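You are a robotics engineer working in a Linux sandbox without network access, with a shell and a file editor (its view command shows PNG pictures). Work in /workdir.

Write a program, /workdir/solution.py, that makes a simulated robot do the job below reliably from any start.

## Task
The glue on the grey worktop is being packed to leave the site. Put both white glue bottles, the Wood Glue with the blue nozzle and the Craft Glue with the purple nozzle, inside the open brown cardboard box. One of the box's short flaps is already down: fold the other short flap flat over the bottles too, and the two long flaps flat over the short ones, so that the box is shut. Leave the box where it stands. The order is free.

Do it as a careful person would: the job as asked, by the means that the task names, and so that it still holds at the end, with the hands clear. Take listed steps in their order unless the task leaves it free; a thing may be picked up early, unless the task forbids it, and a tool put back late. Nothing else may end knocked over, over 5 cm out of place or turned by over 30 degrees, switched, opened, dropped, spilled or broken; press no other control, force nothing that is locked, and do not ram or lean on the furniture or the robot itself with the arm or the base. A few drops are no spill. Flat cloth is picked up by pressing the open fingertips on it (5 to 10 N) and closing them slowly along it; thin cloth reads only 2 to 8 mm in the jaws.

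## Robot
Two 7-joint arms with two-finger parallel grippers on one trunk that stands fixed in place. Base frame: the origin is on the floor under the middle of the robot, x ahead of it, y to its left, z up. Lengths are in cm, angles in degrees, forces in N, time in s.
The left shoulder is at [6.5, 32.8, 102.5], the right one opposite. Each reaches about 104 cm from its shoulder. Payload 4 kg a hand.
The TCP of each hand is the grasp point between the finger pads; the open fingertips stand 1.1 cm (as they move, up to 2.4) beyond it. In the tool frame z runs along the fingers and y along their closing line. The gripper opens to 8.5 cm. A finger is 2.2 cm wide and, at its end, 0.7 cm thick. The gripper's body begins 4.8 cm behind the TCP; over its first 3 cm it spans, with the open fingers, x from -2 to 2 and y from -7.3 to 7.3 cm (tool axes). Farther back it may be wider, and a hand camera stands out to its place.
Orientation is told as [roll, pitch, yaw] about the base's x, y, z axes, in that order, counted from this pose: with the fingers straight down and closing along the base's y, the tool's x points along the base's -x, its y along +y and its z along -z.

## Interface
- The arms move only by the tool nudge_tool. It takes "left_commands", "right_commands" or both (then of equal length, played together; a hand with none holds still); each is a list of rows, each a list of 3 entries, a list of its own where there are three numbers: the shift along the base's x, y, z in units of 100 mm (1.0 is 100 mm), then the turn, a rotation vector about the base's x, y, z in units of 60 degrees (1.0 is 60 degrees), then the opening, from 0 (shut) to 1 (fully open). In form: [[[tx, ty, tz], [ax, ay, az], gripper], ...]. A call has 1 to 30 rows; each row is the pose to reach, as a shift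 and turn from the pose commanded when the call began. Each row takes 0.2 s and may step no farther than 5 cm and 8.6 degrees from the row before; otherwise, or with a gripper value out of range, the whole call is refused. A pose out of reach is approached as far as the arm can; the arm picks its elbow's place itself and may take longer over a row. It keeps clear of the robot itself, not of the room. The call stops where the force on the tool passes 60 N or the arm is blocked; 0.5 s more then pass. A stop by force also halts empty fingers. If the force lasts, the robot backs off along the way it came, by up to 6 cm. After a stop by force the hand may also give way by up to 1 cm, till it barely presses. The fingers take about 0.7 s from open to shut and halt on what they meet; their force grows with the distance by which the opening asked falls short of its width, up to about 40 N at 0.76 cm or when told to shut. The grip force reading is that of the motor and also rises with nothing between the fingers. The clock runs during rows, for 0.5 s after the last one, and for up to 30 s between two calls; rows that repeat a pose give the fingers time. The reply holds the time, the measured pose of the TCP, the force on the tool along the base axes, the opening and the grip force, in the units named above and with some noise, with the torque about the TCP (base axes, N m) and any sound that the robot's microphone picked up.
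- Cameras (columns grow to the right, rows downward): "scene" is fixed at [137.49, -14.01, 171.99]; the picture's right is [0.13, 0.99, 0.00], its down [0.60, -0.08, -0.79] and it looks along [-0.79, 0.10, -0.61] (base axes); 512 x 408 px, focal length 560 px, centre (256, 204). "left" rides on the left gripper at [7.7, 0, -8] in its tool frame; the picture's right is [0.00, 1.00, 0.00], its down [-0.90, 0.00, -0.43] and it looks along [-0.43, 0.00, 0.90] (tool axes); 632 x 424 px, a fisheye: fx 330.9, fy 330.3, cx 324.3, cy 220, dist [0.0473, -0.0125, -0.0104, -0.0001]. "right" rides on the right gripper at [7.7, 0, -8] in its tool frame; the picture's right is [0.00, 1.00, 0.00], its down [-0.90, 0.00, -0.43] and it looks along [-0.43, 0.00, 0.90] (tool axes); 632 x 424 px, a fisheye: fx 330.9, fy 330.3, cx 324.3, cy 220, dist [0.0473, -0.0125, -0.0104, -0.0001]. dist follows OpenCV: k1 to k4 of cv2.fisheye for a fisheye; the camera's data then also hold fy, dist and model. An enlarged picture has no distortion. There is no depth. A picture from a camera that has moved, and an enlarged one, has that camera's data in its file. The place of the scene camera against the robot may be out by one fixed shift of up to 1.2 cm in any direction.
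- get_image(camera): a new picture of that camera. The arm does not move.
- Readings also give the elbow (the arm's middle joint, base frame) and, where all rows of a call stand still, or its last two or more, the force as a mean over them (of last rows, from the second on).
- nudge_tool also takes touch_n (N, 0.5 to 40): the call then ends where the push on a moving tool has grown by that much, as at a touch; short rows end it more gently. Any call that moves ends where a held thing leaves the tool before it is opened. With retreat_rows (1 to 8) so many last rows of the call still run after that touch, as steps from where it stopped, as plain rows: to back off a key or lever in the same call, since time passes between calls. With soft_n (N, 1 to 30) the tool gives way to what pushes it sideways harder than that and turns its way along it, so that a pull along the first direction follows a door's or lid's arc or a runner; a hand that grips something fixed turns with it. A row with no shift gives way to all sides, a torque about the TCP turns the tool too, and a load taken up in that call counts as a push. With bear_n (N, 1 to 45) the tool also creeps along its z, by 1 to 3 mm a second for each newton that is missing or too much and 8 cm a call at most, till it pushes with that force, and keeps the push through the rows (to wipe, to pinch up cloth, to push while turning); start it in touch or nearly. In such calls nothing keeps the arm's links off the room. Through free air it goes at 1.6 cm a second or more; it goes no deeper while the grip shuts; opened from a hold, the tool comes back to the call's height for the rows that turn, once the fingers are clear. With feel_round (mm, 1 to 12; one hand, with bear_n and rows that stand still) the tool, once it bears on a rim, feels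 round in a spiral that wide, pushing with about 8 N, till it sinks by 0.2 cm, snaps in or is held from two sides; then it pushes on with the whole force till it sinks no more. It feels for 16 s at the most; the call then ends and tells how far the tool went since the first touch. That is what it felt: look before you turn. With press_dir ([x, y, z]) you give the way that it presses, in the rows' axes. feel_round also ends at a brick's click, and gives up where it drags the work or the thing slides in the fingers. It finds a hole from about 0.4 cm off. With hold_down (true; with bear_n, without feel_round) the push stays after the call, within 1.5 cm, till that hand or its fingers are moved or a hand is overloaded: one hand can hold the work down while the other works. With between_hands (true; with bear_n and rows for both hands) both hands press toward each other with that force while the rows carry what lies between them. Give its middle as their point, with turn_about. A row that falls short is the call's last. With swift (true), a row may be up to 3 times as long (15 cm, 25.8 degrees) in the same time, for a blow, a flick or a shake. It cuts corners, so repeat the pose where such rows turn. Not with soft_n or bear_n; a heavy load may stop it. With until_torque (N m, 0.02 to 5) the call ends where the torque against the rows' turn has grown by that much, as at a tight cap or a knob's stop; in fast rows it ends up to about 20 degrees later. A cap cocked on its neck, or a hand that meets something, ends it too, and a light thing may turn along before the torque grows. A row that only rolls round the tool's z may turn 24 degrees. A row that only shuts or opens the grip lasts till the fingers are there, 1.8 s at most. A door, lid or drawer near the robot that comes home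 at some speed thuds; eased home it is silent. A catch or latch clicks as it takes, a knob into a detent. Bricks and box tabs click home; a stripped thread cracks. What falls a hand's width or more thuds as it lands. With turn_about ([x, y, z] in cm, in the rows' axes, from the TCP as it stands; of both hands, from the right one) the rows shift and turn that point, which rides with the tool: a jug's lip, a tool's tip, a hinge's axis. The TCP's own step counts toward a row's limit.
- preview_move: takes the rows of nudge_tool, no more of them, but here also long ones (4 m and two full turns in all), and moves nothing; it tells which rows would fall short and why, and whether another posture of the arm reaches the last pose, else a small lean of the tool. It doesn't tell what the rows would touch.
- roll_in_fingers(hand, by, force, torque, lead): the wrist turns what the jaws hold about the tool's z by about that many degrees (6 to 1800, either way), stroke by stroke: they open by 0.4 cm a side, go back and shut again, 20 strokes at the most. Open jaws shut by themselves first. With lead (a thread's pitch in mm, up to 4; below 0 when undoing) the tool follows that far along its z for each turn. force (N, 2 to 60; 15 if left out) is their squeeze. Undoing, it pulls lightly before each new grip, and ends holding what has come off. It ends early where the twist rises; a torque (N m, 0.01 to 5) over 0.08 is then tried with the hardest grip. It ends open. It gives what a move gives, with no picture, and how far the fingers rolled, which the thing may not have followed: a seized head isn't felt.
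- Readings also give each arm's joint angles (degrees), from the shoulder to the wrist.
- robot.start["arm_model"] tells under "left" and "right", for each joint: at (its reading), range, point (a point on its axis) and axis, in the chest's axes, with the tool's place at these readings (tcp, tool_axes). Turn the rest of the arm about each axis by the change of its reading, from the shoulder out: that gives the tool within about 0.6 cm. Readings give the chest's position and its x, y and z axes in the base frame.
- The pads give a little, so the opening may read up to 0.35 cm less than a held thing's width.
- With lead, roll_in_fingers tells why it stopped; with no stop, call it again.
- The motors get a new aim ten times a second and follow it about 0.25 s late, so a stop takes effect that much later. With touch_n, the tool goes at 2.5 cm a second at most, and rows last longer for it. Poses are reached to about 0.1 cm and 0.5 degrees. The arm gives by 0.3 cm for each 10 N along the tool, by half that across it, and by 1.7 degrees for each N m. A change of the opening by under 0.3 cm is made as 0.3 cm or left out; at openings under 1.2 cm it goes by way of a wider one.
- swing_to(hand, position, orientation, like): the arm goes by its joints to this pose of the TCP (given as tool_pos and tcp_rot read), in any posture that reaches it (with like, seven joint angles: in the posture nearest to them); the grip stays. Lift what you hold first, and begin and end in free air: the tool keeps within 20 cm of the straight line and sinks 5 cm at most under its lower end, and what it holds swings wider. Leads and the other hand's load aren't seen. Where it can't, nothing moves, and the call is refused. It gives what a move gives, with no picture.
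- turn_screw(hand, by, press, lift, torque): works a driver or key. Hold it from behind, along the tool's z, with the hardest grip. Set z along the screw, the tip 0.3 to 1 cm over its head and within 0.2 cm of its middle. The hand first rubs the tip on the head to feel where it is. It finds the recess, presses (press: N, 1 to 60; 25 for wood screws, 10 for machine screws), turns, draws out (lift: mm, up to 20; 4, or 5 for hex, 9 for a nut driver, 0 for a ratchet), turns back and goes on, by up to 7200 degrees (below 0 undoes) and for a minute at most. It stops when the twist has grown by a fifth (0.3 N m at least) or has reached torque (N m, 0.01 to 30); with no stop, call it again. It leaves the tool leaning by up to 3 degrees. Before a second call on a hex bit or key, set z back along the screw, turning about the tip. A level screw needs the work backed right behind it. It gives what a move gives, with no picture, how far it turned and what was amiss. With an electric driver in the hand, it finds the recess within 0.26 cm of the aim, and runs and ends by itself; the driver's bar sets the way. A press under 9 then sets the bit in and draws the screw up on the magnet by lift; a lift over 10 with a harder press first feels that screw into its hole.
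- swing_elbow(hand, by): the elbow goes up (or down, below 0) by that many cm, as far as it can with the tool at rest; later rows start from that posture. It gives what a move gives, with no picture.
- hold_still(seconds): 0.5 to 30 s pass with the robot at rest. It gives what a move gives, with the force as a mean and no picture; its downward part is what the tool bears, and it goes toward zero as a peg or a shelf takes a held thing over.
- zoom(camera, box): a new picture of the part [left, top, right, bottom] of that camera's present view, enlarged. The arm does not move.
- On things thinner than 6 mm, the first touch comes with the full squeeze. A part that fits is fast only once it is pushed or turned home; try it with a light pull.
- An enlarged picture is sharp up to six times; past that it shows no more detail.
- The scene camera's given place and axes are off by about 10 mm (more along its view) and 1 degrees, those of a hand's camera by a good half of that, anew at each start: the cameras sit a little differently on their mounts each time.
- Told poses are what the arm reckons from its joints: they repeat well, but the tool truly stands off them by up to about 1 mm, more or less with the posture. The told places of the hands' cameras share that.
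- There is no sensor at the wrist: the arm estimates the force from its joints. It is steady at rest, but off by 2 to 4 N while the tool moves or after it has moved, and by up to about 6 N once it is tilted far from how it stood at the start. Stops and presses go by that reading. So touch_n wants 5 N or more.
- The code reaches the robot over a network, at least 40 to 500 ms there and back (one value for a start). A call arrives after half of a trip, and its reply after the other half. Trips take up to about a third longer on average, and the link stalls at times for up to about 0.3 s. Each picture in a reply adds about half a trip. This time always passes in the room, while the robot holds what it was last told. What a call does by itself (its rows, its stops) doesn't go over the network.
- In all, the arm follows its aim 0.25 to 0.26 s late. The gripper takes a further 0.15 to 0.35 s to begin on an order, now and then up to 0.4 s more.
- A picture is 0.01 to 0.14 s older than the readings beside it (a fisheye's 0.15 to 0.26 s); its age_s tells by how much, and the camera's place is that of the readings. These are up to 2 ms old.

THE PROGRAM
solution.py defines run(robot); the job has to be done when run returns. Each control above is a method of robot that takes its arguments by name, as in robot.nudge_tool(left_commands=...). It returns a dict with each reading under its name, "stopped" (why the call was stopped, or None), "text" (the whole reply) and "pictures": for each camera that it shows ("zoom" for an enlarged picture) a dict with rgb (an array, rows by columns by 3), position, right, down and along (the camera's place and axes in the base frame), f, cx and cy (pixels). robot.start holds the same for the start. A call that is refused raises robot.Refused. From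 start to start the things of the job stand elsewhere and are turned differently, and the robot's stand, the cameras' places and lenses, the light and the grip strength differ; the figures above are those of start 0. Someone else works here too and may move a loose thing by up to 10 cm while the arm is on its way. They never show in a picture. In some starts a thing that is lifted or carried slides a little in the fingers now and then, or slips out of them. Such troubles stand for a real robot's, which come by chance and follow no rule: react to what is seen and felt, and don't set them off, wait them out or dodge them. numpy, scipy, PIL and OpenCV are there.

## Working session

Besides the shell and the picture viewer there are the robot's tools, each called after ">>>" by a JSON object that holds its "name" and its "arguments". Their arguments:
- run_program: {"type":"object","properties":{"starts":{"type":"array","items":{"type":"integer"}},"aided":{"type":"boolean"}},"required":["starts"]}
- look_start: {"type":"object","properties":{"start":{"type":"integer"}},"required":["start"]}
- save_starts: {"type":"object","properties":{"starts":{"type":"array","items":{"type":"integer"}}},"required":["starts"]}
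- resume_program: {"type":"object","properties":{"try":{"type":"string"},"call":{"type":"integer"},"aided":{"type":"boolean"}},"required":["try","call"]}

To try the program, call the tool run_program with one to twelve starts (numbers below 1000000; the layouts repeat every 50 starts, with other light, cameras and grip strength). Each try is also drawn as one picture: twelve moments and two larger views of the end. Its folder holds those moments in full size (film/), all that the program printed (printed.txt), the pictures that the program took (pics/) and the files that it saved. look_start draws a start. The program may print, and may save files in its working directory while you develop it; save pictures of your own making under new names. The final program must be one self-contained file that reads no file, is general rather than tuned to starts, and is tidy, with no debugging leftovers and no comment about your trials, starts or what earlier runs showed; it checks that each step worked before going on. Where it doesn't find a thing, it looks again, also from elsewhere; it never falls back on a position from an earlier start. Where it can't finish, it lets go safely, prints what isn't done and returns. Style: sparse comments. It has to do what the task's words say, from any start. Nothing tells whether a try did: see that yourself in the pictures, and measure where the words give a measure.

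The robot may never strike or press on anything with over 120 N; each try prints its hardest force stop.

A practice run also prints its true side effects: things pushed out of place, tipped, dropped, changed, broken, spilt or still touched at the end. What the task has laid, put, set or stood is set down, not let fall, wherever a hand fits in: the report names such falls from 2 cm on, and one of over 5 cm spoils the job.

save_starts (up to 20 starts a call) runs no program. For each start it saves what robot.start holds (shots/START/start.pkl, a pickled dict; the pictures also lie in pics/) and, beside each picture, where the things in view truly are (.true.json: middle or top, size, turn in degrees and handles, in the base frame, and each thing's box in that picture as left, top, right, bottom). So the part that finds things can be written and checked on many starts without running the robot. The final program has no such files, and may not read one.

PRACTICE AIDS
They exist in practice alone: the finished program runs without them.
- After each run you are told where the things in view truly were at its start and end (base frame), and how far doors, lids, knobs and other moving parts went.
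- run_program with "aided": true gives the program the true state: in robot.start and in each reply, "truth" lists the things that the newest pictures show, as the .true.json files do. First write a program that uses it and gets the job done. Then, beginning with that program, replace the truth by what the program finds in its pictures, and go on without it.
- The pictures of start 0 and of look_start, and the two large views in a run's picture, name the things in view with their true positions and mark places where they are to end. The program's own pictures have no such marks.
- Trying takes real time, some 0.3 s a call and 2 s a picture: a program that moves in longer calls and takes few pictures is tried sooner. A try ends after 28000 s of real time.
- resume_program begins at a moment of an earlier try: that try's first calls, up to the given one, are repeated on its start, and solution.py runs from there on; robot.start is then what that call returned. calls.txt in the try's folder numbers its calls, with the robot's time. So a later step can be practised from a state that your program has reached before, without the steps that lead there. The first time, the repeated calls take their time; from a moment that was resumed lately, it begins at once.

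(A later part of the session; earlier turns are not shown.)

```bash
cd /workdir/dev; cat p3_view.py p3_caps.py
```

```text
# ---------------------------------------------------------------- pictures

MOUNT_SPREAD = np.array([0.4, 0.4, 0.8, 0.4, 0.4, 0.4])


def sample(image, pixels):
    flat = np.float32(pixels).reshape(-1, 2)
    parts = [cv2.remap(image, flat[None, i:i + 30000], None, cv2.INTER_LINEAR, borderMode=cv2.BORDER_REPLICATE)[0]
             for i in range(0, len(flat), 30000)]
    return np.concatenate(parts or [np.zeros((0, *image.shape[2:]))]).reshape(*pixels.shape[:-1], *image.shape[2:])


def hue_and_saturation(lab):
    return heading_of(lab[..., 1:]), np.hypot(lab[..., 1], lab[..., 2]) / (lab[..., 0] + 16)


def brownness(lab):
    hue, saturation = hue_and_saturation(lab)
    return ramp(np.abs(hue - 76), 26, 15) * ramp(saturation, 0.06, 0.14) * ramp(saturation, 0.68, 0.56)


class View:
    """A picture with its camera. A mount is the shift and turn by which a camera is off."""

    def __init__(self, picture, camera, mounts, robot_spheres):
        self.camera, self.mounts, self.robot_spheres = camera, mounts, robot_spheres
        self.rgb = np.ascontiguousarray(picture["rgb"], np.uint8)
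        self.origin = np.array(picture["position"], float)
        self.axes = np.column_stack([picture[k] for k in ("right", "down", "along")]).astype(float)
        self.focal = np.array([picture["f"], picture.get("fy", picture["f"])], float)
        self.centre = np.array([picture["cx"], picture["cy"]], float)
        self.size = np.array(self.rgb.shape[1::-1])
        self.dist = picture.get("dist")
        self.lab = cv2.cvtColor(cv2.GaussianBlur(np.float32(self.rgb) / 255, (0, 0), 0.7), cv2.COLOR_RGB2Lab)
        light = self.lab[..., :1] + 16
        tint = (self.lab[..., 1:] / light)[::4, ::4].reshape(-1, 2)
        greys = tint[(np.linalg.norm(tint, axis=1) < 0.14) & (light[::4, ::4].ravel() > 45)]
        if len(greys) > 800:
            self.lab[..., 1:] -= light * np.median(greys, axis=0)

    def frame(self, mount=None):
        mount = self.mounts[self.camera] if mount is None else mount
        turn = Rotation.from_rotvec(mount[3:], degrees=True).as_matrix()
        return self.origin + self.axes @ mount[:3], self.axes @ turn

    @property
    def eye(self):
        return self.frame()[0]

    def bend(self, angle):
        return angle * np.polyval([*self.dist[::-1], 1.0], angle * angle)

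    def project(self, points, mount=None):
        eye, axes = self.frame(mount)
        p = (points - eye) @ axes
        if self.dist is None:
            return p[..., :2] / np.maximum(p[..., 2:], 1e-3) * self.focal + self.centre
        radius = np.maximum(np.linalg.norm(p[..., :2], axis=-1, keepdims=True), 1e-9)
        angle = np.minimum(np.arctan2(radius, p[..., 2:]), 1.45)
        return p[..., :2] / radius * self.bend(angle) * self.focal + self.centre

    def rays(self, pixels):
        p = (pixels - self.centre) / self.focal
        if self.dist is not None:
            radius = np.maximum(np.linalg.norm(p, axis=-1, keepdims=True), 1e-9)
            angles = np.linspace(0, 1.45, 400)
            p = p / radius * np.tan(np.interp(radius, self.bend(angles), angles))
        return unit(np.concatenate([p, np.ones_like(p[..., :1])], -1)) @ self.frame()[1].T

    def within(self, pixels, border=2):
        return ((pixels > border) & (pixels < self.size - 1 - border)).all(-1)

    def behind(self, points, spheres):
        middles, radii = spheres[:, :3] - self.eye, spheres[:, 3]
        sight = points - self.eye
        nearest = unit(sight) @ middles.T
        along = np.clip(nearest, 0, np.linalg.norm(sight, axis=-1)[..., None])
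        return (dot(middles, middles) - 2 * along * nearest + along ** 2 < radii ** 2).any(-1)

    def shows(self, points, box, slack=0.8):
        sight = points - self.eye
        return (self.within(self.project(points)) & ~self.behind(points, self.robot_spheres)
                & (box.first_hit(self.eye, unit(sight)) > np.linalg.norm(sight, axis=-1) - slack))


# ---------------------------------------------------------------- finding the box

class Outline:
    """Points on the edges that the box should show in a view, and where the picture has them."""

    def __init__(self, view, box, parts=range(5), spacing=1.2):
        eye, rows = view.eye, []
        middles, frames, halves = box.slabs()
        for part in parts:
            half, seen_from = halves[part], (eye - middles[part]) @ frames[part]
            for i, j, k in ((0, 1, 2), (1, 2, 0), (2, 0, 1)):
                for sj, sk in ((1, 1), (1, -1), (-1, 1), (-1, -1)):
                    if half[i] > 1 and (sj * seen_from[j] > half[j]) != (sk * seen_from[k] > half[k]):
                        row = np.zeros((int(2 * half[i] / spacing), 5))
                        row[:, i] = np.linspace(0.8 - half[i], half[i] - 0.8, len(row))
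                        row[:, [j, k, 3, 4]] = sj * half[j], sk * half[k], part, i
                        rows.append(row)
        rows = np.vstack(rows)
        self.view, self.local, self.part = view, rows[:, :3], rows[:, 3].astype(int)
        points = self.points(box)
        tangents = frames[self.part, :, rows[:, 4].astype(int)]
        outward = unit(np.cross(tangents, points - eye))
        outward *= np.sign(dot(outward, points - middles[self.part]))[:, None]
        self.pixels = view.project(points)
        along = unit(view.project(points + 0.2 * tangents) - self.pixels)
        self.normals = along[:, ::-1] * [1, -1]
        self.normals *= np.sign(dot(self.normals, view.project(points + 0.2 * outward) - self.pixels))[:, None]
        distance = np.linalg.norm(points - eye, axis=1)
        behind = box.first_hit(eye, unit(points + 0.9 * outward - eye)) - distance
        keep = view.shows(points, box) & (behind > 2.5) & view.within(self.pixels, 6)
        self.trust = np.where(behind > 200, 1.0, 0.5)
        # the rim and the seams show as edges however the flaps stand, so what lines up with them proves nothing
        to_rim = (WORKTOP + FLAPS[1, 2] - eye[2]) / np.minimum(points[:, 2:] - eye[2], -1e-3)
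        u, v, _ = np.abs(box.local(eye + to_rim * (points - eye))).T
        lines = np.abs([u - BOX_HALF[0], v - BOX_HALF[1], u - FLAPS[0, 1] + FLAPS[0, 4], v]).min(0)
        self.proof = self.trust * ((lines > 1.0) | (u > BOX_HALF[0] + 1) | (v > BOX_HALF[1] + 1))
        for name in ("local", "part", "pixels", "normals", "trust", "proof"):
            setattr(self, name, getattr(self, name)[keep])

    def points(self, box):
        middles, frames, _ = box.slabs()
        return middles[self.part] + np.einsum("nij,nj->ni", frames[self.part], self.local)

    def match(self, reach):
        """The offset of the likeliest edge along each normal, and how clear that edge is."""
        self.reach, steps = reach, np.arange(-reach - 4, reach + 5)
        line = self.pixels[:, None] + steps[:, None] * self.normals[:, None]
        side = 1.2 * self.normals[:, None, ::-1] * [1, -1]
        lab = sum(sample(self.view.lab, line + k * side) for k in (-1, 0, 1)) / 3
        change = (lab[:, 2:-4] - lab[:, 4:-2]) * [0.6, 1, 1]
        contrast = np.linalg.norm(change, axis=-1)
        brown = brownness(lab)
        inner, outer = brown[:, :-6], brown[:, 6:]
        clear = contrast / (contrast + 4) * (0.15 + 0.85 * inner) * (1 - 0.4 * outer * (self.trust[:, None] > 0.9))
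        peak = (contrast[:, 1:-1] >= contrast[:, :-2]) & (contrast[:, 1:-1] >= contrast[:, 2:])
        best = np.argmax(peak * clear[:, 1:-1] * np.exp(-0.5 * (steps[4:-4] / (1.2 * reach)) ** 2), 1)
        rows = np.arange(len(best))
        a, b, c = (contrast[rows, best + k] for k in range(3))
        self.offsets = best - reach + np.clip(0.5 * (c - a) / np.maximum(2 * b - a - c, 1e-6), -0.5, 0.5)
        self.clarity = peak[rows, best] * ramp(clear[rows, best + 1], 0.1, 0.5)
        return self

    def found(self):
        return self.clarity * ramp(np.abs(self.offsets) / self.reach, 0.73, 0.4)

    def misses(self, box, mount):
        return dot(self.view.project(self.points(box), mount) - self.pixels, self.normals) - self.offsets


def fit_box(views, box, spread, reaches, cameras=()):
    """Fits the box, and the mounts of these cameras, to the edges in the views."""
    mounts = views[0].mounts
    values = np.concatenate([box.values()] + [mounts[c] for c in cameras])
    prior = np.r_[box.values(), np.zeros(6 * len(cameras))]
    spread = np.concatenate([spread] + [MOUNT_SPREAD * (2.2 if c == "scene" else 1) for c in cameras])

    def misses(v, outlines):
        tried = dict(mounts, **dict(zip(cameras, v[7:].reshape(-1, 6))))
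        return np.concatenate([o.misses(Box(*v[:3], v[3:7]), tried[o.view.camera]) for o in outlines])

    for reach in reaches:
        outlines = [Outline(view, box).match(reach) for view in views]
        trust = np.concatenate([o.trust * o.clarity for o in outlines])
        miss = misses(values, outlines)
        jac = np.column_stack([misses(values + 0.01 * e, outlines) - miss for e in np.eye(len(values))]) / 0.01
        step = np.zeros(len(values))
        for width in np.geomspace(reach, max(0.8, reach / 6), 8):
            weight = trust / (1 + ((miss + jac @ step) / width) ** 2) ** 2 / (2 + width ** 2)
            step = -np.linalg.solve((jac.T * weight) @ jac + np.diag(spread ** -2.0),
                                    jac.T @ (weight * miss) + (values - prior) / spread ** 2)
        values = values + step
        values[3:7] = np.clip(values[3:7], FLAT, FULLY_OPEN)
        box = Box(*values[:3], values[3:7])
        mounts.update(zip(cameras, values[7:].reshape(-1, 6)))
    return box


def agreement(views, box, parts=range(5), reach=3):
    """How many of the box's expected edge points the views show, and how many there are."""
    outlines = [Outline(view, box, parts).match(reach) for view in views]
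    return sum(o.found() @ o.proof for o in outlines), sum(o.proof.sum() for o in outlines)


def merit(views, box, parts=range(5), reach=3):
    found, expected = agreement(views, box, parts, reach)
    return found - 0.35 * expected


def face_points(box, flap):
    hinge, along, up, _ = box.flap_frame(flap, box.angles[flap])
    s, r = np.meshgrid(np.linspace(-0.92, 0.92, 16) * FLAPS[flap, 3], np.linspace(0.1, 0.9, 7) * FLAPS[flap, 4])
    return hinge + s.reshape(-1, 1) * along + r.reshape(-1, 1) * up


def flap_merits(view, box, flap, angles):
    """How well a view bears out each angle: by the flap's edges, and by cardboard showing where
    otherwise the room or the dark inside of the box would."""
    faces = np.vstack([face_points(box, other) for other in range(4)])
    faces = faces[view.shows(faces, box)]
    lit = np.percentile(sample(view.lab[..., 0], view.project(faces)), 70) if len(faces) else 60
    merits = []
    for angle in angles:
        tried = box.with_angle(flap, angle)
        points = face_points(tried, flap)
        rays, lab = unit(points - view.eye), sample(view.lab, view.project(points))
        beyond = tried.first_hit(view.eye, rays, skip=flap)
        u, v, height = box.local(view.eye + (beyond[:, None] - 0.3) * rays).T
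        inside = (np.abs(u) < BOX_HALF[0]) & (np.abs(v) < BOX_HALF[1]) & (height < 16)
        brown = brownness(lab)
        evidence = (beyond > 1e3) * (1.6 * brown - 1.2) + inside * (2 * brown * ramp(lab[:, 0] / lit, 0.5, 0.75) - 1)
        weight = view.shows(points, tried) * np.abs(rays @ tried.flap_frame(flap, angle)[3])
        merits.append(merit([view], tried, [flap], 4) + evidence @ weight)
    return np.array(merits)


def likely_boxes(view, like, places, yaws, count):
    """The places and turns at which a box with these flap angles best fits the brown in a view."""
    lab = cv2.GaussianBlur(view.lab, (0, 0), 1.5)
    brown = np.float32(brownness(view.lab))
    places = places[sample(cv2.GaussianBlur(brown, (0, 0), 12), view.project(places + 20 * UP)) > 0.15]
    brown = cv2.GaussianBlur(brown, (0, 0), 1.5)
    middles, frames, halves = Box(0, 0, 0, like.angles).slabs()
    run = np.linspace(-0.8, 0.8, 6)
    rim = np.array([(s, 1, 0, 1) for s in run] + [(e, s, e, 0) for e in (1, -1) for s in run[::2] + 0.2])
    pairs = np.concatenate([middles[f] + (rim[:, :2] * halves[f, :2] + d * rim[:, 2:])[None] @ frames[f, :, :2].T
                            for f in range(4) for d in (-1.6, 1.6)]).reshape(4, 2, -1, 3)
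    scores = []
    for yaw in yaws:
        pixels = view.project((pairs @ Box(0, 0, yaw).axes.T)[None] + (places * [1, 1, 0])[:, None, None, None])
        b, colour = sample(brown, pixels), sample(lab, pixels)
        step = np.linalg.norm((colour[:, :, 0] - colour[:, :, 1]) * [0.6, 1, 1], axis=-1)
        scores.append((b[:, :, 0] * (0.7 + ramp(step, 2, 14) - 0.3 * b[:, :, 1]) * view.within(pixels[:, :, 0])).mean((1, 2)))
    scores, boxes = np.array(scores), []
    while len(boxes) < count and scores.size and scores.max() > 0:
        turn, place = np.unravel_index(np.argmax(scores), scores.shape)
        boxes.append(Box(*places[place, :2], yaws[turn], like.angles))
        scores[np.ix_(np.abs(wrap(yaws - yaws[turn])) < 18, np.linalg.norm(places - places[place], axis=1) < 6)] = 0
    return boxes


def search_box(views, like, centre, radius, yaws, cameras=()):
    """The best-fitting box within that radius, and the share of its edges that is seen."""
    grid = np.arange(-radius, radius + 1, 2.0)
    places = np.stack(np.broadcast_arrays(centre[0] + grid[:, None], centre[1] + grid, WORKTOP), -1).reshape(-1, 3)
    mounts = views[0].mounts
    before, best = dict(mounts), (0.0, None, dict(mounts))
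    for box in [box for view in views[:2] for box in likely_boxes(view, like, places, yaws, 8 // len(views[:2]))]:
        box = fit_box(views, box, np.array([4, 4, 8, 1, 1, 1, 0.01]), (14, 9, 6, 4), cameras)
        found, expected = agreement(views, box)
        best = max(best, (found / (expected + 20), box, dict(mounts)), key=lambda item: item[0])
        mounts.update(before)
    mounts.update(best[2])
    return best[:2]


# ---------------------------------------------------------------- finding the bottles

BOTTLES = {"Wood Glue": -82.0, "Craft Glue": -52.0}  # hue of the cap
# the rims that outline cap and nozzle: height, radius, and how far back the neck lets them show
CAP_RIMS = np.array([[13.3, CAP_RADIUS, 0.2], [14.75, CAP_RADIUS, -1], [17.5, 0.3, -1]])
COMPASS = level(np.arange(0, 360, 20.0))[:, :2]


class Blob:
    """A patch of a cap's colour, by how far it reaches in each direction of the compass."""

    def __init__(self, view, pixels, box):
        self.view, self.pixel = view, pixels.mean(0)
        self.ray = view.rays(self.pixel)
        pixel_angle = np.sqrt(np.linalg.norm(np.cross(*(view.rays(self.pixel + np.eye(2)) - self.ray))))
        self.distance = np.sqrt(7.5 / len(pixels)) / pixel_angle
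        self.guess = view.eye + self.distance * self.ray
        self.tolerance = 0.45 + 0.045 / (self.distance * pixel_angle)
        farthest = pixels[np.argmax(pixels @ COMPASS.T, 0)]
        self.extent = dot(farthest, COMPASS) + 0.5
        # the cap may go on where it fades into shadow or passes behind something
        beyond = farthest + 3 * COMPASS
        light = view.lab[..., 0]
        fading = sample(light, beyond) < min(0.6 * np.median(sample(light, pixels)), 16)
        hidden = box.first_hit(view.eye, view.rays(beyond)) < 0.85 * self.distance - 2
        self.sure = view.within(beyond) & ~fading & ~hidden

    def misses(self, caps, axes):
        beside = unit(np.cross(axes, self.ray))[:, None]
        facing = np.cross(axes[:, None], beside)
        rims = [(caps + (height - CAP_HEIGHT) * axes)[:, None]
                + radius * (COMPASS[:, :1] * beside + np.maximum(COMPASS[:, 1:], hidden) * facing)
                for height, radius, hidden in CAP_RIMS]
        rims[2] -= np.clip(0.01 * self.distance - 0.15, 0, 0.5) * axes[:, None]  # blur eats the thin tip
        miss = (self.view.project(np.concatenate(rims, 1)) @ COMPASS.T).max(1) - self.extent
        return np.where(self.sure | (miss < 0), miss, 0.4 * np.log1p(np.abs(miss) / self.tolerance) * self.tolerance)


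def cap_blobs(view, name, box):
    hue, saturation = hue_and_saturation(view.lab)
    chroma = view.lab[..., 1:] @ level(BOTTLES[name])[:2]
    mask = np.uint8((np.abs(hue - BOTTLES[name]) < 14) & (saturation > 0.33) & (chroma > 6))
    labels, _ = ndimage.label(cv2.morphologyEx(mask, cv2.MORPH_CLOSE, np.ones((3, 3))))
    blobs = []
    for k, window in enumerate(ndimage.find_objects(labels), 1):
        window = tuple(slice(max(s.start - 3, 0), s.stop + 3) for s in window)
        core, strength = labels[window] == k, chroma[window]
        if core.sum() >= 15:
            patch = ndimage.binary_dilation(core, iterations=2) & (strength > 0.45 * ndimage.maximum_filter(strength, 5))
            patch = ndimage.binary_opening(patch & (strength > 0.25 * np.median(strength[core])), np.ones((2, 2)))
            if patch.sum() >= 15:
                blobs.append(Blob(view, np.argwhere(patch)[:, ::-1] + [window[1].start, window[0].start], box))
    return sorted(blobs, key=lambda blob: blob.distance)


def soften(residual, width):
    return residual / (1 + (residual / width) ** 2) ** 0.3


def unrest(box, caps, axes):
    """How far bottles are from standing or lying on what is under them."""
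    above = caps[:, 2] - box.support(caps - 7 * axes)
    standing = np.c_[(above - CAP_HEIGHT) / 0.2, (axes - UP) / 0.02]
    lying = np.c_[(above - 2.5) / 0.6, axes * [0, 0, 25]]
    off = np.where((dot(standing, standing) < 20 * dot(lying, lying))[:, None], standing, lying)
    return off / np.sqrt(1 + dot(off, off) / 12)[:, None]


def fit_cap(blobs, seeds, box):
    """The bottle whose cap best explains the blobs, and the misfit in each view."""
    def judge(v):
        score, axes = Score(len(v)), unit(v[:, 3:])
        score.cost(10 * (np.linalg.norm(v[:, 3:], axis=1) - 1))
        score.cost(unrest(box, v[:, :3], axes) * np.sqrt(len(blobs)))
        for blob in blobs:
            score.cost(0.6 * soften(blob.misses(v[:, :3], axes) / blob.tolerance, 1.5))
        return score

    v = optimise(judge, seeds, np.array([0.6, 0.6, 0.6, 0.2, 0.2, 0.2]), min(5, len(seeds)), 16)[0]
    misses = [blob.misses(v[None, :3], unit(v[None, 3:])) / blob.tolerance for blob in blobs]
    misfits = [np.hypot(np.sqrt(np.mean(m ** 2)), 2 * (1 - blob.sure.mean())) for m, blob in zip(misses, blobs)]
    return Bottle(v[:3], v[3:]), misfits


def crossing(a, b):
    """Where the sight lines to two blobs meet, if they can be of the same cap."""
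    depths = np.linalg.lstsq(np.c_[a.ray, -b.ray], b.view.eye - a.view.eye, rcond=None)[0]
    if np.linalg.norm(b.view.eye - a.view.eye) < 0.06 * a.distance or abs(a.ray @ b.ray) > 0.999:
        depths = np.array([a.distance, (a.guess - b.view.eye) @ b.ray])
    ends = [blob.view.eye + depth * blob.ray for blob, depth in zip((a, b), depths)]
    sizes = depths / [a.distance, b.distance]
    return np.mean(ends, 0) if np.linalg.norm(ends[0] - ends[1]) < 1.5 and 0.55 < min(sizes) <= max(sizes) < 1.3 else None


def sightings(name, views, box):
    """The bottles that these views may show, as (score, bottle), the likeliest first."""
    def plausible(blob):
        nearer = blob.view.eye + 0.6 * blob.distance * blob.ray
        return np.linalg.norm(nearer[:2]) < 125 and WORKTOP - 3 < nearer[2] and blob.guess[2] < WORKTOP + 45

    blobs = [list(filter(plausible, cap_blobs(view, name, box)))[:6] for view in views]
    axes = np.vstack([UP, level(np.arange(0.0, 360, 30))])
    used, found = set(), []
    for blob in sorted((blob for some in blobs for blob in some), key=lambda blob: blob.distance)[:24]:
        if blob in used:
            continue
        group, places = [blob], [blob.guess]
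        for some in blobs:
            matches = [(other, crossing(blob, other)) for other in some if other.view is not blob.view]
            matches = [match for match in matches if match[1] is not None]
            if matches:
                other, place = min(matches, key=lambda match: np.linalg.norm(match[1] - blob.guess))
                group.append(other)
                places.append(place)
        middle = np.median(places[len(places) > 1:], axis=0)
        seeds = [np.c_[middle + back * blob.distance * blob.ray - 0.4 * axes, axes] for back in (0, -0.1, -0.2)]
        bottle, misfits = fit_cap(group, np.vstack(seeds), box)
        fitting = [(other, misfit) for other, misfit in zip(group, misfits) if misfit < 2.0]
        used.update(other for other, _ in fitting)
        points = np.array([bottle.cap, bottle.at(16.0)])
        wanting = [view for view in views if view.shows(points, box).all() and all(b.view is not view for b in group)]
        uneasy = np.linalg.norm(unrest(box, bottle.cap[None], bottle.axis[None])) > 2.5
        score = sum((1 - 0.3 * misfit) * np.clip(45 / other.distance, 0.4, 2.0) for other, misfit in fitting)
        score -= 0.4 * len(wanting) + 0.5 * uneasy + 0.15 * (not bottle.standing())
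        if score > 0 and WORKTOP < bottle.cap[2] < WORKTOP + 42 and np.linalg.norm(bottle.cap[:2]) < 130:
            if not uneasy:
                bottle.axis = UP if bottle.standing() else level(heading_of(bottle.axis))
            found.append((score, bottle))
    return sorted(found, key=lambda item: -item[0])


def missing(name, bottle, view, box):
    """Whether a view that should show this bottle's cap has nothing of its colour there."""
    points = np.array([bottle.cap, bottle.at(16.0)])
    if not view.shows(points, box).all() or view.behind(points, bottle.spheres()[:-1]).any():
        return False
    return all(np.linalg.norm(np.cross(blob.ray, bottle.cap - view.eye)) > 2.5 for blob in cap_blobs(view, name, box))


# ---------------------------------------------------------------- what else is on the worktop

def stereo_points(a, b, box, bottles):
    """Points on what two views from side by side both show, but for the box and the bottles."""
    right = unit(b.eye - a.eye)
    down = unit(np.cross(a.axes[:, 2], right))
    columns, rows = np.meshgrid(np.arange(-400.0, 330) / 260, np.arange(-200.0, 170) / 260)
    rays = columns[..., None] * right + rows[..., None] * down + np.cross(right, down)
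    pixels = [view.project(view.eye + rays) for view in (a, b)]
    images = [sample(cv2.GaussianBlur(view.rgb, (0, 0), 0.8), p) for view, p in zip((a, b), pixels)]
    matcher = cv2.StereoSGBM_create(0, 80, 7, 1200, 9000, 1, 31, 12, 250, 1, cv2.STEREO_SGBM_MODE_HH4)
    disparity = matcher.compute(*images) / 16
    rays, disparity, pixels = rays[::2], disparity[::2], pixels[0][::2]
    coarse = unit(rays[::2, ::4])
    spheres = np.vstack([a.robot_spheres] + [bottle.spheres() for bottle in bottles])
    known = ndimage.binary_dilation((box.first_hit(a.eye, coarse) < 200) | a.behind(a.eye + 90 * coarse, spheres), iterations=2)
    known = known.repeat(2, 0).repeat(4, 1)[:rays.shape[0], :rays.shape[1]]
    valid = (disparity > 8) & a.within(pixels, 6) & ~known
    rays, disparity, span = rays[valid], disparity[valid], 260 * np.linalg.norm(b.eye - a.eye)
    # the worktop's known height takes out the small turn between the two views
    excess = disparity - span * rays[:, 2] / (WORKTOP - a.eye[2])
    level_with, offset = np.abs(excess) < 2.5, 0.0
    terms = np.c_[np.ones(len(rays)), rays @ right, rays @ down]
    if level_with.sum() > 3000:
        offset = np.median(excess[level_with])
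        for width in (1.0, 0.6, 0.4):
            level_with = np.abs(excess - offset) < width
            offset = terms @ np.linalg.lstsq(terms[level_with], excess[level_with], rcond=None)[0]
    points = a.eye + rays * (span / (disparity - offset))[:, None]
    points = points[(points[:, 2] > WORKTOP - 1.5) & (points[:, 2] < WORKTOP + 34)]
    return points[b.within(b.project(points), 6) & ~b.behind(points, b.robot_spheres)]


class Worktop:
    """A map of the bare worktop and of the other things on it."""
    CELL, CELLS, LAYERS = 2.0, 140, 24

    def __init__(self):
        self.heights = np.zeros((self.CELLS, self.CELLS))
        self.bare = np.zeros((self.CELLS, self.CELLS), bool)
        self.gaps = self.inland = None

    def cell(self, coordinate):
        return coordinate / self.CELL + self.CELLS / 2

    def add(self, points, world):
        """Takes in seen points, but for those on the things that the world already holds."""
        points = points[(np.linalg.norm(points[:, :2], axis=1) < 135) & (world.distance(points.T) > 2.2)]
        cells = tuple(np.rint(self.cell(points[:, :2])).astype(int).T)
        counts = np.zeros((self.CELLS, self.CELLS, self.LAYERS))
        np.add.at(counts, cells + (np.rint(np.maximum(points[:, 2] - WORKTOP - 0.3, 0) / self.CELL).astype(int),), 1)
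        solid = (counts >= 5) & (ndimage.uniform_filter(counts * (np.arange(self.LAYERS) > 0), 3) * 27 >= 30)
        groups, _ = ndimage.label(ndimage.binary_dilation(solid & (np.arange(self.LAYERS) > 0)), np.ones((3, 3, 3)))
        solid &= np.isin(groups, groups[..., :4]) | (np.bincount(groups.ravel()) > 90)[groups]
        heights = (solid * np.arange(self.LAYERS)).max(2) * self.CELL
        seen = (heights > 0) | (counts[..., 0] >= 4)
        self.heights[seen], self.bare[seen] = heights[seen], heights[seen] == 0
        taken = np.nonzero(self.heights)
        tops = np.vstack([(np.array(taken) - self.CELLS / 2) * self.CELL, WORKTOP + self.heights[taken]])
        self.heights[taken] *= world.distance(tops) > 1.5
        filled = (np.arange(self.LAYERS) * self.CELL <= self.heights[..., None]) & (self.heights[..., None] > 0)
        self.gaps = np.float32(ndimage.distance_transform_edt(~filled) - 0.3) * self.CELL if filled.any() else None
        top = np.argwhere(ndimage.binary_opening(self.bare, np.ones((2, 2))))
        corners = self.cell(world.box.place(*(BOX_HALF * [[1, 1], [1, -1], [-1, 1], [-1, -1]]).T, 0.0)[:, :2])
        hull = cv2.convexHull(np.int32(np.vstack([top, corners]))[:, ::-1].copy())
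        inside = cv2.fillConvexPoly(np.zeros(self.bare.shape, np.uint8), hull, 1)
        self.inland = self.CELL * (ndimage.distance_transform_edt(inside) - ndimage.distance_transform_edt(1 - inside))

    def distance(self, points):
        """From the other things, for points laid out as [..., xyz, n]."""
        x, y, z = (points[..., i, :] for i in range(3))
        gap, low = np.full(x.shape, 20, np.float32), z < WORKTOP + self.heights.max() + 9
        if self.gaps is not None:
            gap[low] = ndimage.map_coordinates(self.gaps, [self.cell(x[low]), self.cell(y[low]), (z[low] - WORKTOP) / self.CELL],
                                               order=1, mode="nearest")
        return gap

    def from_edge(self, points):
        return ndimage.map_coordinates(self.inland, np.moveaxis(self.cell(points[..., :2]), -1, 0), order=1, mode="nearest")

    def free(self, points):
        """Whether a bottle could stand there."""
        roomy = ndimage.uniform_filter(np.float32(self.bare), 5)
        cells = self.cell(points[:, :2]).T
        return (ndimage.map_coordinates(roomy, cells, order=1) > 0.6) & (self.from_edge(points) > 7)
```

```bash
cd /workdir/dev; cat p4_robot.py
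```

```text
# ---------------------------------------------------------------- hands and eyes

class Hands:
    """The robot's controls, with the arms' state kept up to date."""

    def __init__(self, robot):
        self.robot = robot
        self.arms = [Arm(robot.start, hand) for hand in HANDS]
        self.asked = dict.fromkeys(HANDS, 1.0)

    def call(self, control, **arguments):
        try:
            reply = getattr(self.robot, control)(**arguments)
        except self.robot.Refused as refusal:
            raise Trouble(f"{control} was refused: {refusal}")
        for arm in self.arms:
            arm.read(reply)
        return reply

    def play(self, arm, keys, cm=3.0, degrees=6.0, **options):
        """Moves through the key poses and settles; gives why the arm stopped, or None."""
        poses = finely(np.vstack([arm.pose, keys]), cm, degrees)
        for part in np.array_split(poses, -(-len(poses) // 29)):
            part = np.vstack([part, part[-1]])
            shifts = (part - arm.pose)[:, :3] / 10
            turns = Rotation.from_matrix(axes_of(part) @ axes_of(arm.pose).T).as_rotvec(degrees=True) / 60
            rows = [[shift, turn, self.asked[arm.hand]] for shift, turn in zip(shifts.tolist(), turns.tolist())]
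            stop = self.call("nudge_tool", **{arm.hand + "_commands": rows}, **options)["stopped"]
            arm.pose = pose_of(arm.pose[:3], axes_of(arm.pose), part[np.argmin(gaps_to(arm.pose, part, 1.0, 2.5))])
            if stop or gaps_to(arm.pose, part[-1], 1.0, 2.5) > 1:
                return stop or "it fell short"
        return None

    def must_play(self, arm, keys, **options):
        stop = self.play(arm, keys, **options)
        if stop:
            raise Trouble(f"{arm.hand} arm: {stop}")

    def lower(self, arm, height, beyond):
        """Straight down to a touch that is expected at this height."""
        goal = np.r_[arm.pose[:2], height - beyond, arm.pose[3:]]
        for _ in range(4):
            before = arm.pose[2]
            self.play(arm, goal, cm=0.2, touch_n=5)
            # a stop well above that height may be no more than a waver of the force reading
            if arm.pose[2] < height + 0.8 or before - arm.pose[2] < 0.4:
                return

    def grip(self, arm, width):
        self.asked[arm.hand] = width / FULL_OPENING
        if abs(width - arm.width) > 0.2:
            self.call("nudge_tool", **{arm.hand + "_commands": [[[0, 0, 0], [0, 0, 0], self.asked[arm.hand]]] * 2})

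    def holding(self, arm):
        return self.asked[arm.hand] == 0 and arm.width > 0.4

    def swing(self, arm, q):
        """Goes by the joints, in steps short enough to stay on the straight way."""
        steps = int(np.degrees(np.abs(q - arm.q).max()) / 70) + 1
        for like in between(np.array([arm.q, q]), [steps]):
            tcp, axes = (v[0] for v in arm.forward(like[None])[:2])
            told = Rotation.from_matrix(axes @ FINGERS_DOWN).as_euler("xyz", degrees=True)
            stop = self.call("swing_to", hand=arm.hand, position=tcp.tolist(), orientation=told.tolist(),
                             like=np.degrees(like).tolist())["stopped"]
            arm.pose = pose_of(arm.pose[:3], axes_of(arm.pose))
            if stop:
                raise Trouble(f"{arm.hand} arm: {stop}")


class Eyes:
    """The cameras, and what they have shown of the box and the worktop."""

    def __init__(self, hands):
        self.hands = hands
        self.mounts = {camera: np.zeros(6) for camera in CAMERAS}
        self.box, self.doubtful, self.worktop = None, False, Worktop()

    def take(self, arm=None):
        camera = arm.hand if arm else "scene"
        picture = self.hands.robot.get_image(camera=camera)["pictures"][camera]
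        spheres = np.vstack([other.spheres() for other in self.hands.arms])
        apart = np.linalg.norm(spheres[:, :3] - picture["position"], axis=1) > spheres[:, 3] + 1.5
        return View(picture, camera, self.mounts, spheres[apart])

    def find_box(self, views):
        share, box = search_box(views, Box(0, 0, 0), (55, 0), 70, np.arange(0, 360, 10.0), ["scene"])
        if share > 0.45:
            self.box = box
        return share > 0.45

    def calibrate(self, views):
        """Fits the box and the cameras' mounts together; tells whether every view agrees."""
        self.box = fit_box(views, self.box, np.array([4, 4, 4, 1, 1, 1, 0.1]), (30, 20, 14, 9, 6, 4, 3, 3), CAMERAS)
        return all(found > 0.45 * expected - 8 for found, expected in (agreement([view], self.box) for view in views))

    def map_worktop(self, pair, bottles):
        known = World(self.box, [capsule for bottle in bottles for capsule in bottle.capsules()])
        self.worktop.add(stereo_points(*pair, self.box, bottles), known)

    def follow_box(self, views):
        """Keeps the box up to date; tells whether it and its flaps were where they were thought to be."""
        before = self.box
        expected = agreement(views, before)[1]
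        covered = before.flat(0) and before.angles[1:3].min() < -45

        def consider(box):
            box = fit_box(views, box, np.array([1, 1, 2, 0.01 if covered else 3, 3, 3, 0.01]), (9, 6, 4, 3))
            if merit(views, box) > merit(views, self.box) + 5 + 0.04 * expected:
                self.box = box

        consider(before)
        if agreement(views, self.box)[0] < 0.65 * expected:
            consider(search_box(views, before, before.origin, 14, before.yaw + np.arange(-30, 31, 6.0))[1] or before)
        for flap in (1, 2) if covered else (0, 1, 2):
            angles = np.r_[self.box.angles[flap], np.arange(FLAT, FULLY_OPEN + 1, 2.5)]
            merits = sum(flap_merits(view, self.box, flap, angles) for view in views)
            if merits.max() > merits[0] + 7 + 2 * len(views):
                self.box = self.box.with_angle(flap, angles[np.argmax(merits)])
        change = np.abs(self.box.values() - before.values())
        if change[:2].max() < 0.7 and change[2] < 2 and change[3:].max() < 5:
            self.box = before
        self.doubtful |= self.box is not before
        return self.box is before
```

```bash
cd /workdir/dev; cat p5_job.py
```

```text
# ---------------------------------------------------------------- the job

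VIEW_ANGLES = ((32, 0), (45, 40), (45, -40), (15, 0))  # from straight down, and to the side


class Job:
    def __init__(self, robot):
        self.hands = Hands(robot)
        self.eyes = Eyes(self.hands)
        self.arms = self.hands.arms
        self.rng = np.random.default_rng(1)
        self.bottles = {}
        self.unsure = set(BOTTLES)
        self.evidence, self.dragged = {}, set()

    @property
    def box(self):
        return self.eyes.box

    def packed(self, name):
        bottle = self.bottles.get(name)
        return bottle is not None and self.box.holds(np.array([bottle.at(4.0), bottle.cap])).all()

    def world(self, arm, without=None):
        capsules = [(np.array([0, 0, 60.0]), np.array([0, 0, 220.0]), 6.0)]
        capsules += [c for other in self.arms if other is not arm for c in other.capsules()]
        capsules += [c for name, bottle in self.bottles.items() if name != without for c in bottle.capsules()]
        return World(self.box, capsules, self.eyes.worktop)

    # ------------------------------------------------------------ getting about

    def ready_pose(self, arm):
        heading = arm.side * max(arm.side * heading_of(self.box.origin - arm.shoulder) + 35, 12)
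        return np.r_[(arm.shoulder + 42 * level(heading))[:2], WORKTOP + 49, heading, 58, 0]

    def unfold(self):
        for arm in self.arms:
            for q in plan_unfolding(arm, self.world(arm), self.ready_pose(arm), self.rng):
                self.hands.swing(arm, q)

    def travel(self, arm, goal):
        keys = plan_transit(arm, self.world(arm), goal, self.rng)
        if keys is not None:
            self.hands.must_play(arm, keys[1:])
        return keys is not None

    def rest(self, *arms):
        """Back to the ready pose, with the elbow up."""
        for arm in arms:
            goal = self.ready_pose(arm)
            if gaps_to(arm.pose, goal, 4.0, 10.0) < 1:
                continue
            for _ in range(4):
                if self.travel(arm, goal):
                    break
                self.hands.play(arm, shifted(backed(arm.pose, 3.0), 2 * UP), touch_n=8)
            else:
                raise Trouble(f"{arm.hand} arm: no clear way back")
            roomy = arm.roomy_posture(goal)
            if np.degrees(np.abs(roomy - arm.q).max()) > 20:
                self.hands.swing(arm, roomy)

    def go(self, arm, goal):
        self.rest(*(other for other in self.arms if other is not arm))
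        if not self.travel(arm, goal):
            self.rest(arm)
            if not self.travel(arm, goal):
                raise Trouble(f"{arm.hand} arm: no clear way")

    def look(self, arms, target, distance, **wish):
        """Views of the target, by whichever of these arms gets the best; none where neither gets any."""
        plans = [(*plan_view(arm, self.world(arm), target, self.rng, distance, **wish), arm) for arm in arms]
        poses, _, arm = min(plans, key=lambda plan: plan[1])
        views = []
        for pose in poses:
            self.go(arm, pose)
            views.append(self.eyes.take(arm))
        return views

    # ------------------------------------------------------------ knowing the box

    def find_box(self):
        for arm in self.arms:
            self.hands.play(arm, shifted(arm.pose, 11 * UP))
        if self.eyes.find_box([self.eyes.take()]):
            return
        for arm in self.arms:
            self.hands.must_play(arm, shifted(arm.pose, 8 * UP))
            self.hands.must_play(arm, pose_of(arm.pose[:3], axes_of(np.r_[0, 0, 0, -35 * arm.side, 50, 180]), arm.pose))
            if self.eyes.find_box([self.eyes.take(), self.eyes.take(arm)]):
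                return
        raise Trouble("the box was not found")

    def views_of_box(self):
        views = []
        for arm in self.arms:
            for distance, pitch, aside, roll in ((56, 42, -25, 0), (50, 28, 0, 35), (52, 45, 15, -35)):
                views += self.look([arm], self.box.place(0.0, 0.0, 20.0), distance, pitch=pitch,
                                   aside=arm.side * aside, roll=arm.side * roll)
        self.rest(*self.arms)
        return views + [self.eyes.take()]

    def measure_box(self):
        for _ in range(3):
            views = self.views_of_box()
            if self.eyes.calibrate(views):
                return views
            self.eyes.mounts.update({camera: np.zeros(6) for camera in CAMERAS})
            self.eyes.find_box(views[::-1])
        raise Trouble("the views of the box do not agree")

    def check_box(self, *views):
        return self.eyes.follow_box([self.eyes.take(), *views])

    def review_box(self):
        self.rest(*self.arms)
        if not self.check_box() or self.eyes.doubtful:
            self.eyes.follow_box(self.views_of_box()[::-1])
            self.eyes.doubtful = False

    # ------------------------------------------------------------ knowing the bottles

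    def hunting_places(self):
        inside = [(11, 7), (11, -7), (-3, 7), (-3, -7), (-13, 0)]
        around = [(u, v) for u in (-32, 0, 32) for v in (-27, 0, 27) if u or v]
        farther = 58 * level(np.arange(0.0, 360, 45))[:, :2]
        places = self.box.place(*np.vstack([inside, around, farther]).T, 8.0)
        return places[np.linalg.norm(places[:, :2], axis=1) < 110]

    def locate(self, name):
        """Confirms a bottle's place from close by, hunting round and inside the box if need be."""
        last = self.bottles[name].cap if name in self.bottles else self.box.origin
        leads = [(-np.linalg.norm(place - last) / 100, place) for place in self.hunting_places()]
        leads += [(0.6, last)] if name in self.bottles else []
        scene, looked = self.eyes.take(), []
        for _ in range(10 if self.packed(name) else 28):
            leads += [(score, bottle.cap) for score, bottle in sightings(name, [scene], self.box)[:2]]
            visits = np.array([sum(np.linalg.norm((place - p)[:2]) < 8 for p in looked) for _, place in leads])
            best = np.argmax([score for score, _ in leads] - 0.5 * visits)
            looked.append(np.maximum(leads[best][1], [-np.inf, -np.inf, WORKTOP + 5]))
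            pitch, aside = VIEW_ANGLES[visits[best] % len(VIEW_ANGLES)]
            views = self.look(self.arms, looked[-1], 38, pitch=pitch, aside=aside, baseline=5.0)
            scene = self.eyes.take()
            self.eyes.follow_box([scene, *views])
            found = sightings(name, views, self.box)[:2]
            if found and found[0][0] > 1.0 - 0.15 * visits[best]:
                self.bottles[name], self.evidence[name] = found[0][1], views
                self.eyes.map_worktop(views, self.bottles.values())
                return True
            leads += [(score, bottle.cap) for score, bottle in found]
        return False

    def glance(self, name, arm, expected):
        """Checks with the hand's camera that a bottle is where it is expected, and refines its place."""
        view = self.eyes.take(arm)
        views = [view] if expected.standing() else self.evidence[name] + [view]
        seen = next((bottle for _, bottle in sightings(name, views, self.box)
                     if np.linalg.norm(bottle.cap - expected.cap) < 2.0
                     and angle_between(bottle.axis, expected.axis) < 30), None)
        if not expected.standing():
            seen = None if missing(name, expected, view, self.box) else seen or expected
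        if seen is None:
            self.unsure.add(name)
        else:
            self.bottles[name], self.evidence[name] = seen, views
        return seen

    # ------------------------------------------------------------ planning the bottles' ways

    def arms_near(self, bottle):
        return [arm for arm in self.arms if np.linalg.norm(bottle.cap - arm.shoulder) < 104] or self.arms

    def carries(self, name, bottle, extra=(), **options):
        return [Carry(arm, self.world(arm, name).plus(extra), bottle, flip=flip, **options)
                for arm in self.arms_near(bottle) for flip in ([False] if bottle.standing() else [False, True])]

    def staging_spots(self, name):
        """Free spots from which a bottle is easily taken to the box, the nearest and easiest first."""
        bottle, box, worktop = self.bottles[name], self.box, self.eyes.worktop
        grid = np.arange(-100.0, 101, 3)
        spots = np.stack(np.broadcast_arrays(grid[:, None], grid, WORKTOP + CAP_HEIGHT), -1).reshape(-1, 3)
        spots = spots[worktop.free(spots) & (np.abs(box.local(spots)[:, :2]) > BOX_HALF + 5).any(1)]
        reaches = [np.linalg.norm(box.opening() - arm.shoulder) for arm in self.arms]
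        effort = np.full(len(spots), np.inf)
        for arm, reach in zip(self.arms, reaches):
            near = np.linalg.norm(spots - arm.shoulder, axis=1) < 90
            if reach < min(reaches) + 12 and near.any():
                effort[near] = np.minimum(effort[near], grasp_effort(arm, self.world(arm, name), spots[near]))
        effort += np.linalg.norm((spots - bottle.cap)[:, :2], axis=1) / 5
        effort += (np.maximum(16 - worktop.from_edge(spots), 0) / 6) ** 2
        for _ in range(8):
            if np.isfinite(effort).any():
                spot = spots[np.argmin(effort)]
                effort[np.linalg.norm(spots - spot, axis=1) < 6.5] = np.inf
                yield box.local(spot)[:2]

    def plan_staging(self, name, to_beat=np.inf):
        """A move that stands the bottle on the worktop within easy reach of the box, or None."""
        options = []
        for spot in self.staging_spots(name):
            move = best_of(self.carries(name, self.bottles[name], favoured=spot, into_box=False), self.rng, 450)
            if move.fault < 1:
                then = best_of(self.carries(name, move.delivered()), self.rng, 600)
                if rank(then) < to_beat:
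                    options.append((move.cost + rank(then), move))
                if then.fault < 0.8 and move.fault < 0.8:
                    break
        return min(options, key=lambda option: option[0])[1] if options else None

    def plan_righting(self, name):
        """The way to stand a fallen bottle up or, where that is awkward, to draw it to a better place."""
        move, bottle = self.plan_staging(name), self.bottles[name]
        if move is None or move.fault > 0.8 and name not in self.dragged:
            drag = best_of([Drag(arm, self.world(arm, name), bottle) for arm in self.arms_near(bottle)], self.rng)
            if drag.fault < 1 and self.box.support(bottle.at(7.0)) == WORKTOP:
                return drag
        return move

    def plan_pair(self, direct):
        """The first bottle's way into the box, chosen to leave room for the second."""
        options = []
        for first, second in (list(direct), list(direct)[::-1]):
            like = direct[first]
            for favoured in ((-2, -8), (-2, 8), (13, -8), (13, 8)):
                plan = Carry(like.arm, like.world, like.bottle, np.array(favoured))
                if plan.solve(self.rng, 450):
                    then = best_of(self.carries(second, self.bottles[second], plan.delivered().capsules()), self.rng, 450)
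                    plan.favoured = plan.values[2:4].copy()
                    if plan.solve(self.rng, 0):
                        options.append((plan.cost + rank(then), first, plan))
            if options and min(option[0] for option in options) < 9:
                break
        return min(options, key=lambda option: option[0])[1:] if options else None

    def plan_next(self, names):
        """Which bottle to move next and how, or None."""
        direct = {}
        for name in names:
            move = None
            if self.bottles[name].standing():
                plan = direct[name] = best_of(self.carries(name, self.bottles[name]), self.rng, 1200)
                if plan.fault > 0.9 or plan.cost > 12:
                    move = self.plan_staging(name, rank(plan) - 3)
            else:
                move = self.plan_righting(name)
            if move:
                return name, move
        direct = {name: plan for name, plan in direct.items() if plan.fault < 1}
        choice = self.plan_pair(direct) if len(direct) > 1 else None
        return choice or min(direct.items(), key=lambda item: item[1].cost, default=None)

    # ------------------------------------------------------------ moving the bottles

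    def close_in(self, name, plan):
        """Brings the open hand round the bottle, looking on the way; False if things have moved."""
        arm = plan.arm
        self.hands.grip(arm, plan.open_width)
        self.go(arm, backed(plan.path()[0], plan.STANDOFF))
        if not self.check_box():
            return False
        for distance in (4.5, 0.0, 0.0):
            seen = self.glance(name, arm, plan.bottle)
            if seen is None:
                self.hands.must_play(arm, backed(plan.path()[0], plan.STANDOFF))
                return False
            plan.bottle = seen
            goal = backed(plan.path()[0], distance)
            if gaps_to(arm.pose, goal, 0.3, 4.0) > 1:
                self.hands.must_play(arm, goal, cm=1.5, **({} if plan.by_cap else {"touch_n": 10}))
        return True

    def carry(self, name, plan, trail):
        """Takes the held bottle to just over its place; gives the height at which it will touch down."""
        arm, hands = plan.arm, self.hands
        keys, slide, stops = list(plan.path()[1:]), 0.0, 0
        while len(keys) > 1:
            goal = shifted(keys[0], slide * UP)
            stop = hands.play(arm, goal, cm=1.5, degrees=3.0, **({"touch_n": 12} if len(keys) < 4 else {}))
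            if stop:
                hands.call("hold_still", seconds=1.0)
            if not hands.holding(arm):
                return None
            if arm.width < plan.least_width:
                if len(trail) == 1:
                    raise Trouble(f"the {name} was gripped badly")
                slide = 2.5
            if stop and gaps_to(arm.pose, goal, 1.5, 4.0) > 1:
                stops += 1
            else:
                trail.append(arm.pose)
                keys.pop(0)
            if stops > 4:
                raise Trouble(f"the {name} met something on its way")
            blocked = stop and stops in (2, 4)
            if blocked or plan.into_box and len(keys) > 2 and not self.check_box(self.eyes.take(arm)):
                held = plan.bottle_at(arm.pose)
                plan.world = self.world(arm, name).plus([(held.at(-2.5), held.at(-2.0), 2.0)] if blocked else [])
                plan.bottle, plan.holding, plan.favoured = held, arm.pose, None if plan.into_box else plan.favoured
                if not plan.solve(self.rng, 1200):
                    raise Trouble(f"no way on with the {name}")
                keys = list(plan.path()[1:])
        return keys[0][2] + slide

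    def fetch(self, name, plan):
        arm, hands = plan.arm, self.hands
        if not self.close_in(name, plan):
            return
        hands.grip(arm, 0.0)
        trail = [arm.pose]
        try:
            height = self.carry(name, plan, trail)
        except Trouble:
            height = trail[0][2]
            hands.play(arm, trail[:0:-1] or arm.pose, cm=1.5, degrees=3.0)
        set_down = hands.holding(arm)
        if set_down:
            hands.lower(arm, height, 3.0)
        self.bottles[name], self.evidence[name] = plan.bottle_at(arm.pose), []
        hands.grip(arm, plan.open_width)
        if set_down:
            hands.must_play(arm, backed(arm.pose, 6.0), cm=1.5)
        if not set_down or self.glance(name, arm, self.bottles[name]) is None:
            self.expect_fall(name)

    def expect_fall(self, name):
        """The bottle is somewhere below where it was last held, and may have hit the other."""
        middle = self.bottles[name].at(7.0)
        self.bottles[name] = Bottle([*middle[:2], self.box.support(middle) + CAP_HEIGHT])
        self.unsure |= {other for other, bottle in self.bottles.items()
                        if other == name or not self.packed(other) and np.linalg.norm((bottle.cap - middle)[:2]) < 30}

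    def drag(self, name, plan):
        arm, hands = plan.arm, self.hands
        hands.grip(arm, 0.0)
        self.go(arm, plan.path()[0])
        if not self.check_box() or self.glance(name, arm, plan.bottle) is None:
            return
        plan.bottle = self.bottles[name]
        _, over, first, last, _ = plan.path()
        hands.must_play(arm, over, cm=1.5, touch_n=10)
        hands.lower(arm, first[2], 2.0)
        hands.play(arm, np.r_[last[:2], arm.pose[2], last[3:]], cm=0.8, bear_n=8, press_dir=[0, 0, -1])
        self.bottles[name] = Bottle(plan.bottle.cap + (arm.pose - first)[:3] * [1, 1, 0], plan.bottle.axis)
        self.unsure.add(name)
        self.dragged.add(name)
        hands.must_play(arm, np.r_[arm.pose[:2], over[2] + 2, arm.pose[3:]])

    def pack(self):
        setbacks = 0
        for _ in range(30):
            try:
                self.review_box()
                for name in sorted(self.unsure):
                    if not self.locate(name) and not self.packed(name):
                        self.bottles.pop(name, None)
                    self.unsure.remove(name)
                names = [name for name in self.bottles if not self.packed(name)]
                if not names:
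                    return
                self.clear_opening(range(3))
                self.rest(*self.arms)
                choice = self.plan_next(names)
                if choice is None:
                    raise Trouble(f"no way found for the {' or the '.join(names)}")
                (self.drag if isinstance(choice[1], Drag) else self.fetch)(*choice)
            except Trouble:
                setbacks += 1
                if setbacks > 6:
                    raise
                self.unsure |= {name for name in self.bottles if not self.packed(name)}

    # ------------------------------------------------------------ flaps

    def strokes(self, flap, last, fingers=(0,), box=None):
        plans = []
        for arm in self.arms:
            world = self.world(arm)
            world.box = box or world.box
            plans += [Stroke(arm, world, flap, last, finger) for finger in fingers]
        return best_of(plans, self.rng, 1200)

    def plan_fold(self, flap):
        """The next stroke toward getting this flap flat."""
        whole, angle = self.strokes(flap, FLAT), self.box.angles[flap]
        if whole.cost < 3.5 and whole.fault < 1 or angle < -50:
            return whole
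        part = self.strokes(flap, min(-20.0, angle - 30), (0, 1, -1))
        best = min(whole, part, key=rank)
        if flap == 0 and rank(best) > 4.5:
            for other in (1, 2):
                if self.box.angles[other] < WIDE_OPEN - 5:
                    easier = self.strokes(0, part.last, (0, 1, -1), self.box.with_angle(other, WIDE_OPEN))
                    if rank(easier) < 0.75 * rank(best):
                        opener = self.strokes(other, WIDE_OPEN)
                        if opener.fault < 1:
                            return opener
        return best

    def push(self, stroke):
        """Makes the stroke and looks at what it did."""
        if stroke.fault >= 1:
            raise Trouble(f"no way found to turn the {FLAP_NAMES[stroke.flap]}")
        arm, hands, poses = stroke.arm, self.hands, stroke.path()
        hands.grip(arm, stroke.width)
        self.go(arm, poses[0])
        if not self.check_box(self.eyes.take(arm)):
            return
        if stroke.last > FLAT:
            hands.must_play(arm, poses[1:], cm=1.2)
        else:
            hands.must_play(arm, np.vstack([poses[1:-3], shifted(poses[-2], UP)]), cm=1.2)
            hands.lower(arm, poses[-2, 2], 1.0)
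            hands.must_play(arm, shifted(arm.pose, 4 * UP))
        self.eyes.box = self.box.with_angle(stroke.flap, stroke.last)
        self.check_box(*self.look([arm], self.box.place(0.0, 0.0, 22.0), 50, pitch=42))

    def clear_opening(self, flaps):
        """Opens again any of these flaps that has been knocked in."""
        for flap in flaps:
            if self.box.angles[flap] < 0:
                self.rest(*self.arms)
                self.push(self.strokes(flap, 35.0, (0, 1, -1)))

    def open_flaps(self):
        """The flaps still to fold, in order: the short one, then the nearer long one."""
        longs = sorted((1, 2), key=lambda flap: np.linalg.norm(self.box.flap_frame(flap, np.float64(0))[0][:2]))
        return [flap for flap in [0] + longs if not self.box.flat(flap)]

    def shut(self):
        setbacks = 0
        for _ in range(16):
            try:
                self.review_box()
                flaps = self.open_flaps()
                if not flaps:
                    return
                if flaps[0] == 0:
                    self.clear_opening((1, 2))
                self.push(self.plan_fold(flaps[0]))
            except Trouble:
                setbacks += 1
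                if setbacks > 4:
                    raise

    # ------------------------------------------------------------ the whole

    def work(self):
        self.find_box()
        self.unfold()
        views = self.measure_box()
        for name in BOTTLES:
            self.bottles.update((name, bottle) for _, bottle in sightings(name, views, self.box)[:1])
        self.pack()
        if all(map(self.packed, BOTTLES)):
            self.shut()
        self.rest(*self.arms)

    def left_undone(self):
        if self.box is None:
            return ["nothing is packed"]
        return ([f"the {name} is not in the box" for name in BOTTLES if not self.packed(name)]
                + [f"the {FLAP_NAMES[flap]} is not folded flat" for flap in self.open_flaps()])


def run(robot):
    job = Job(robot)
    try:
        job.work()
    except Trouble as trouble:
        print(f"Stopped: {trouble}.")
    undone = job.left_undone()
    print("Not done: " + "; ".join(undone) + "." if undone else "Both bottles are in the box and it is shut.")
```

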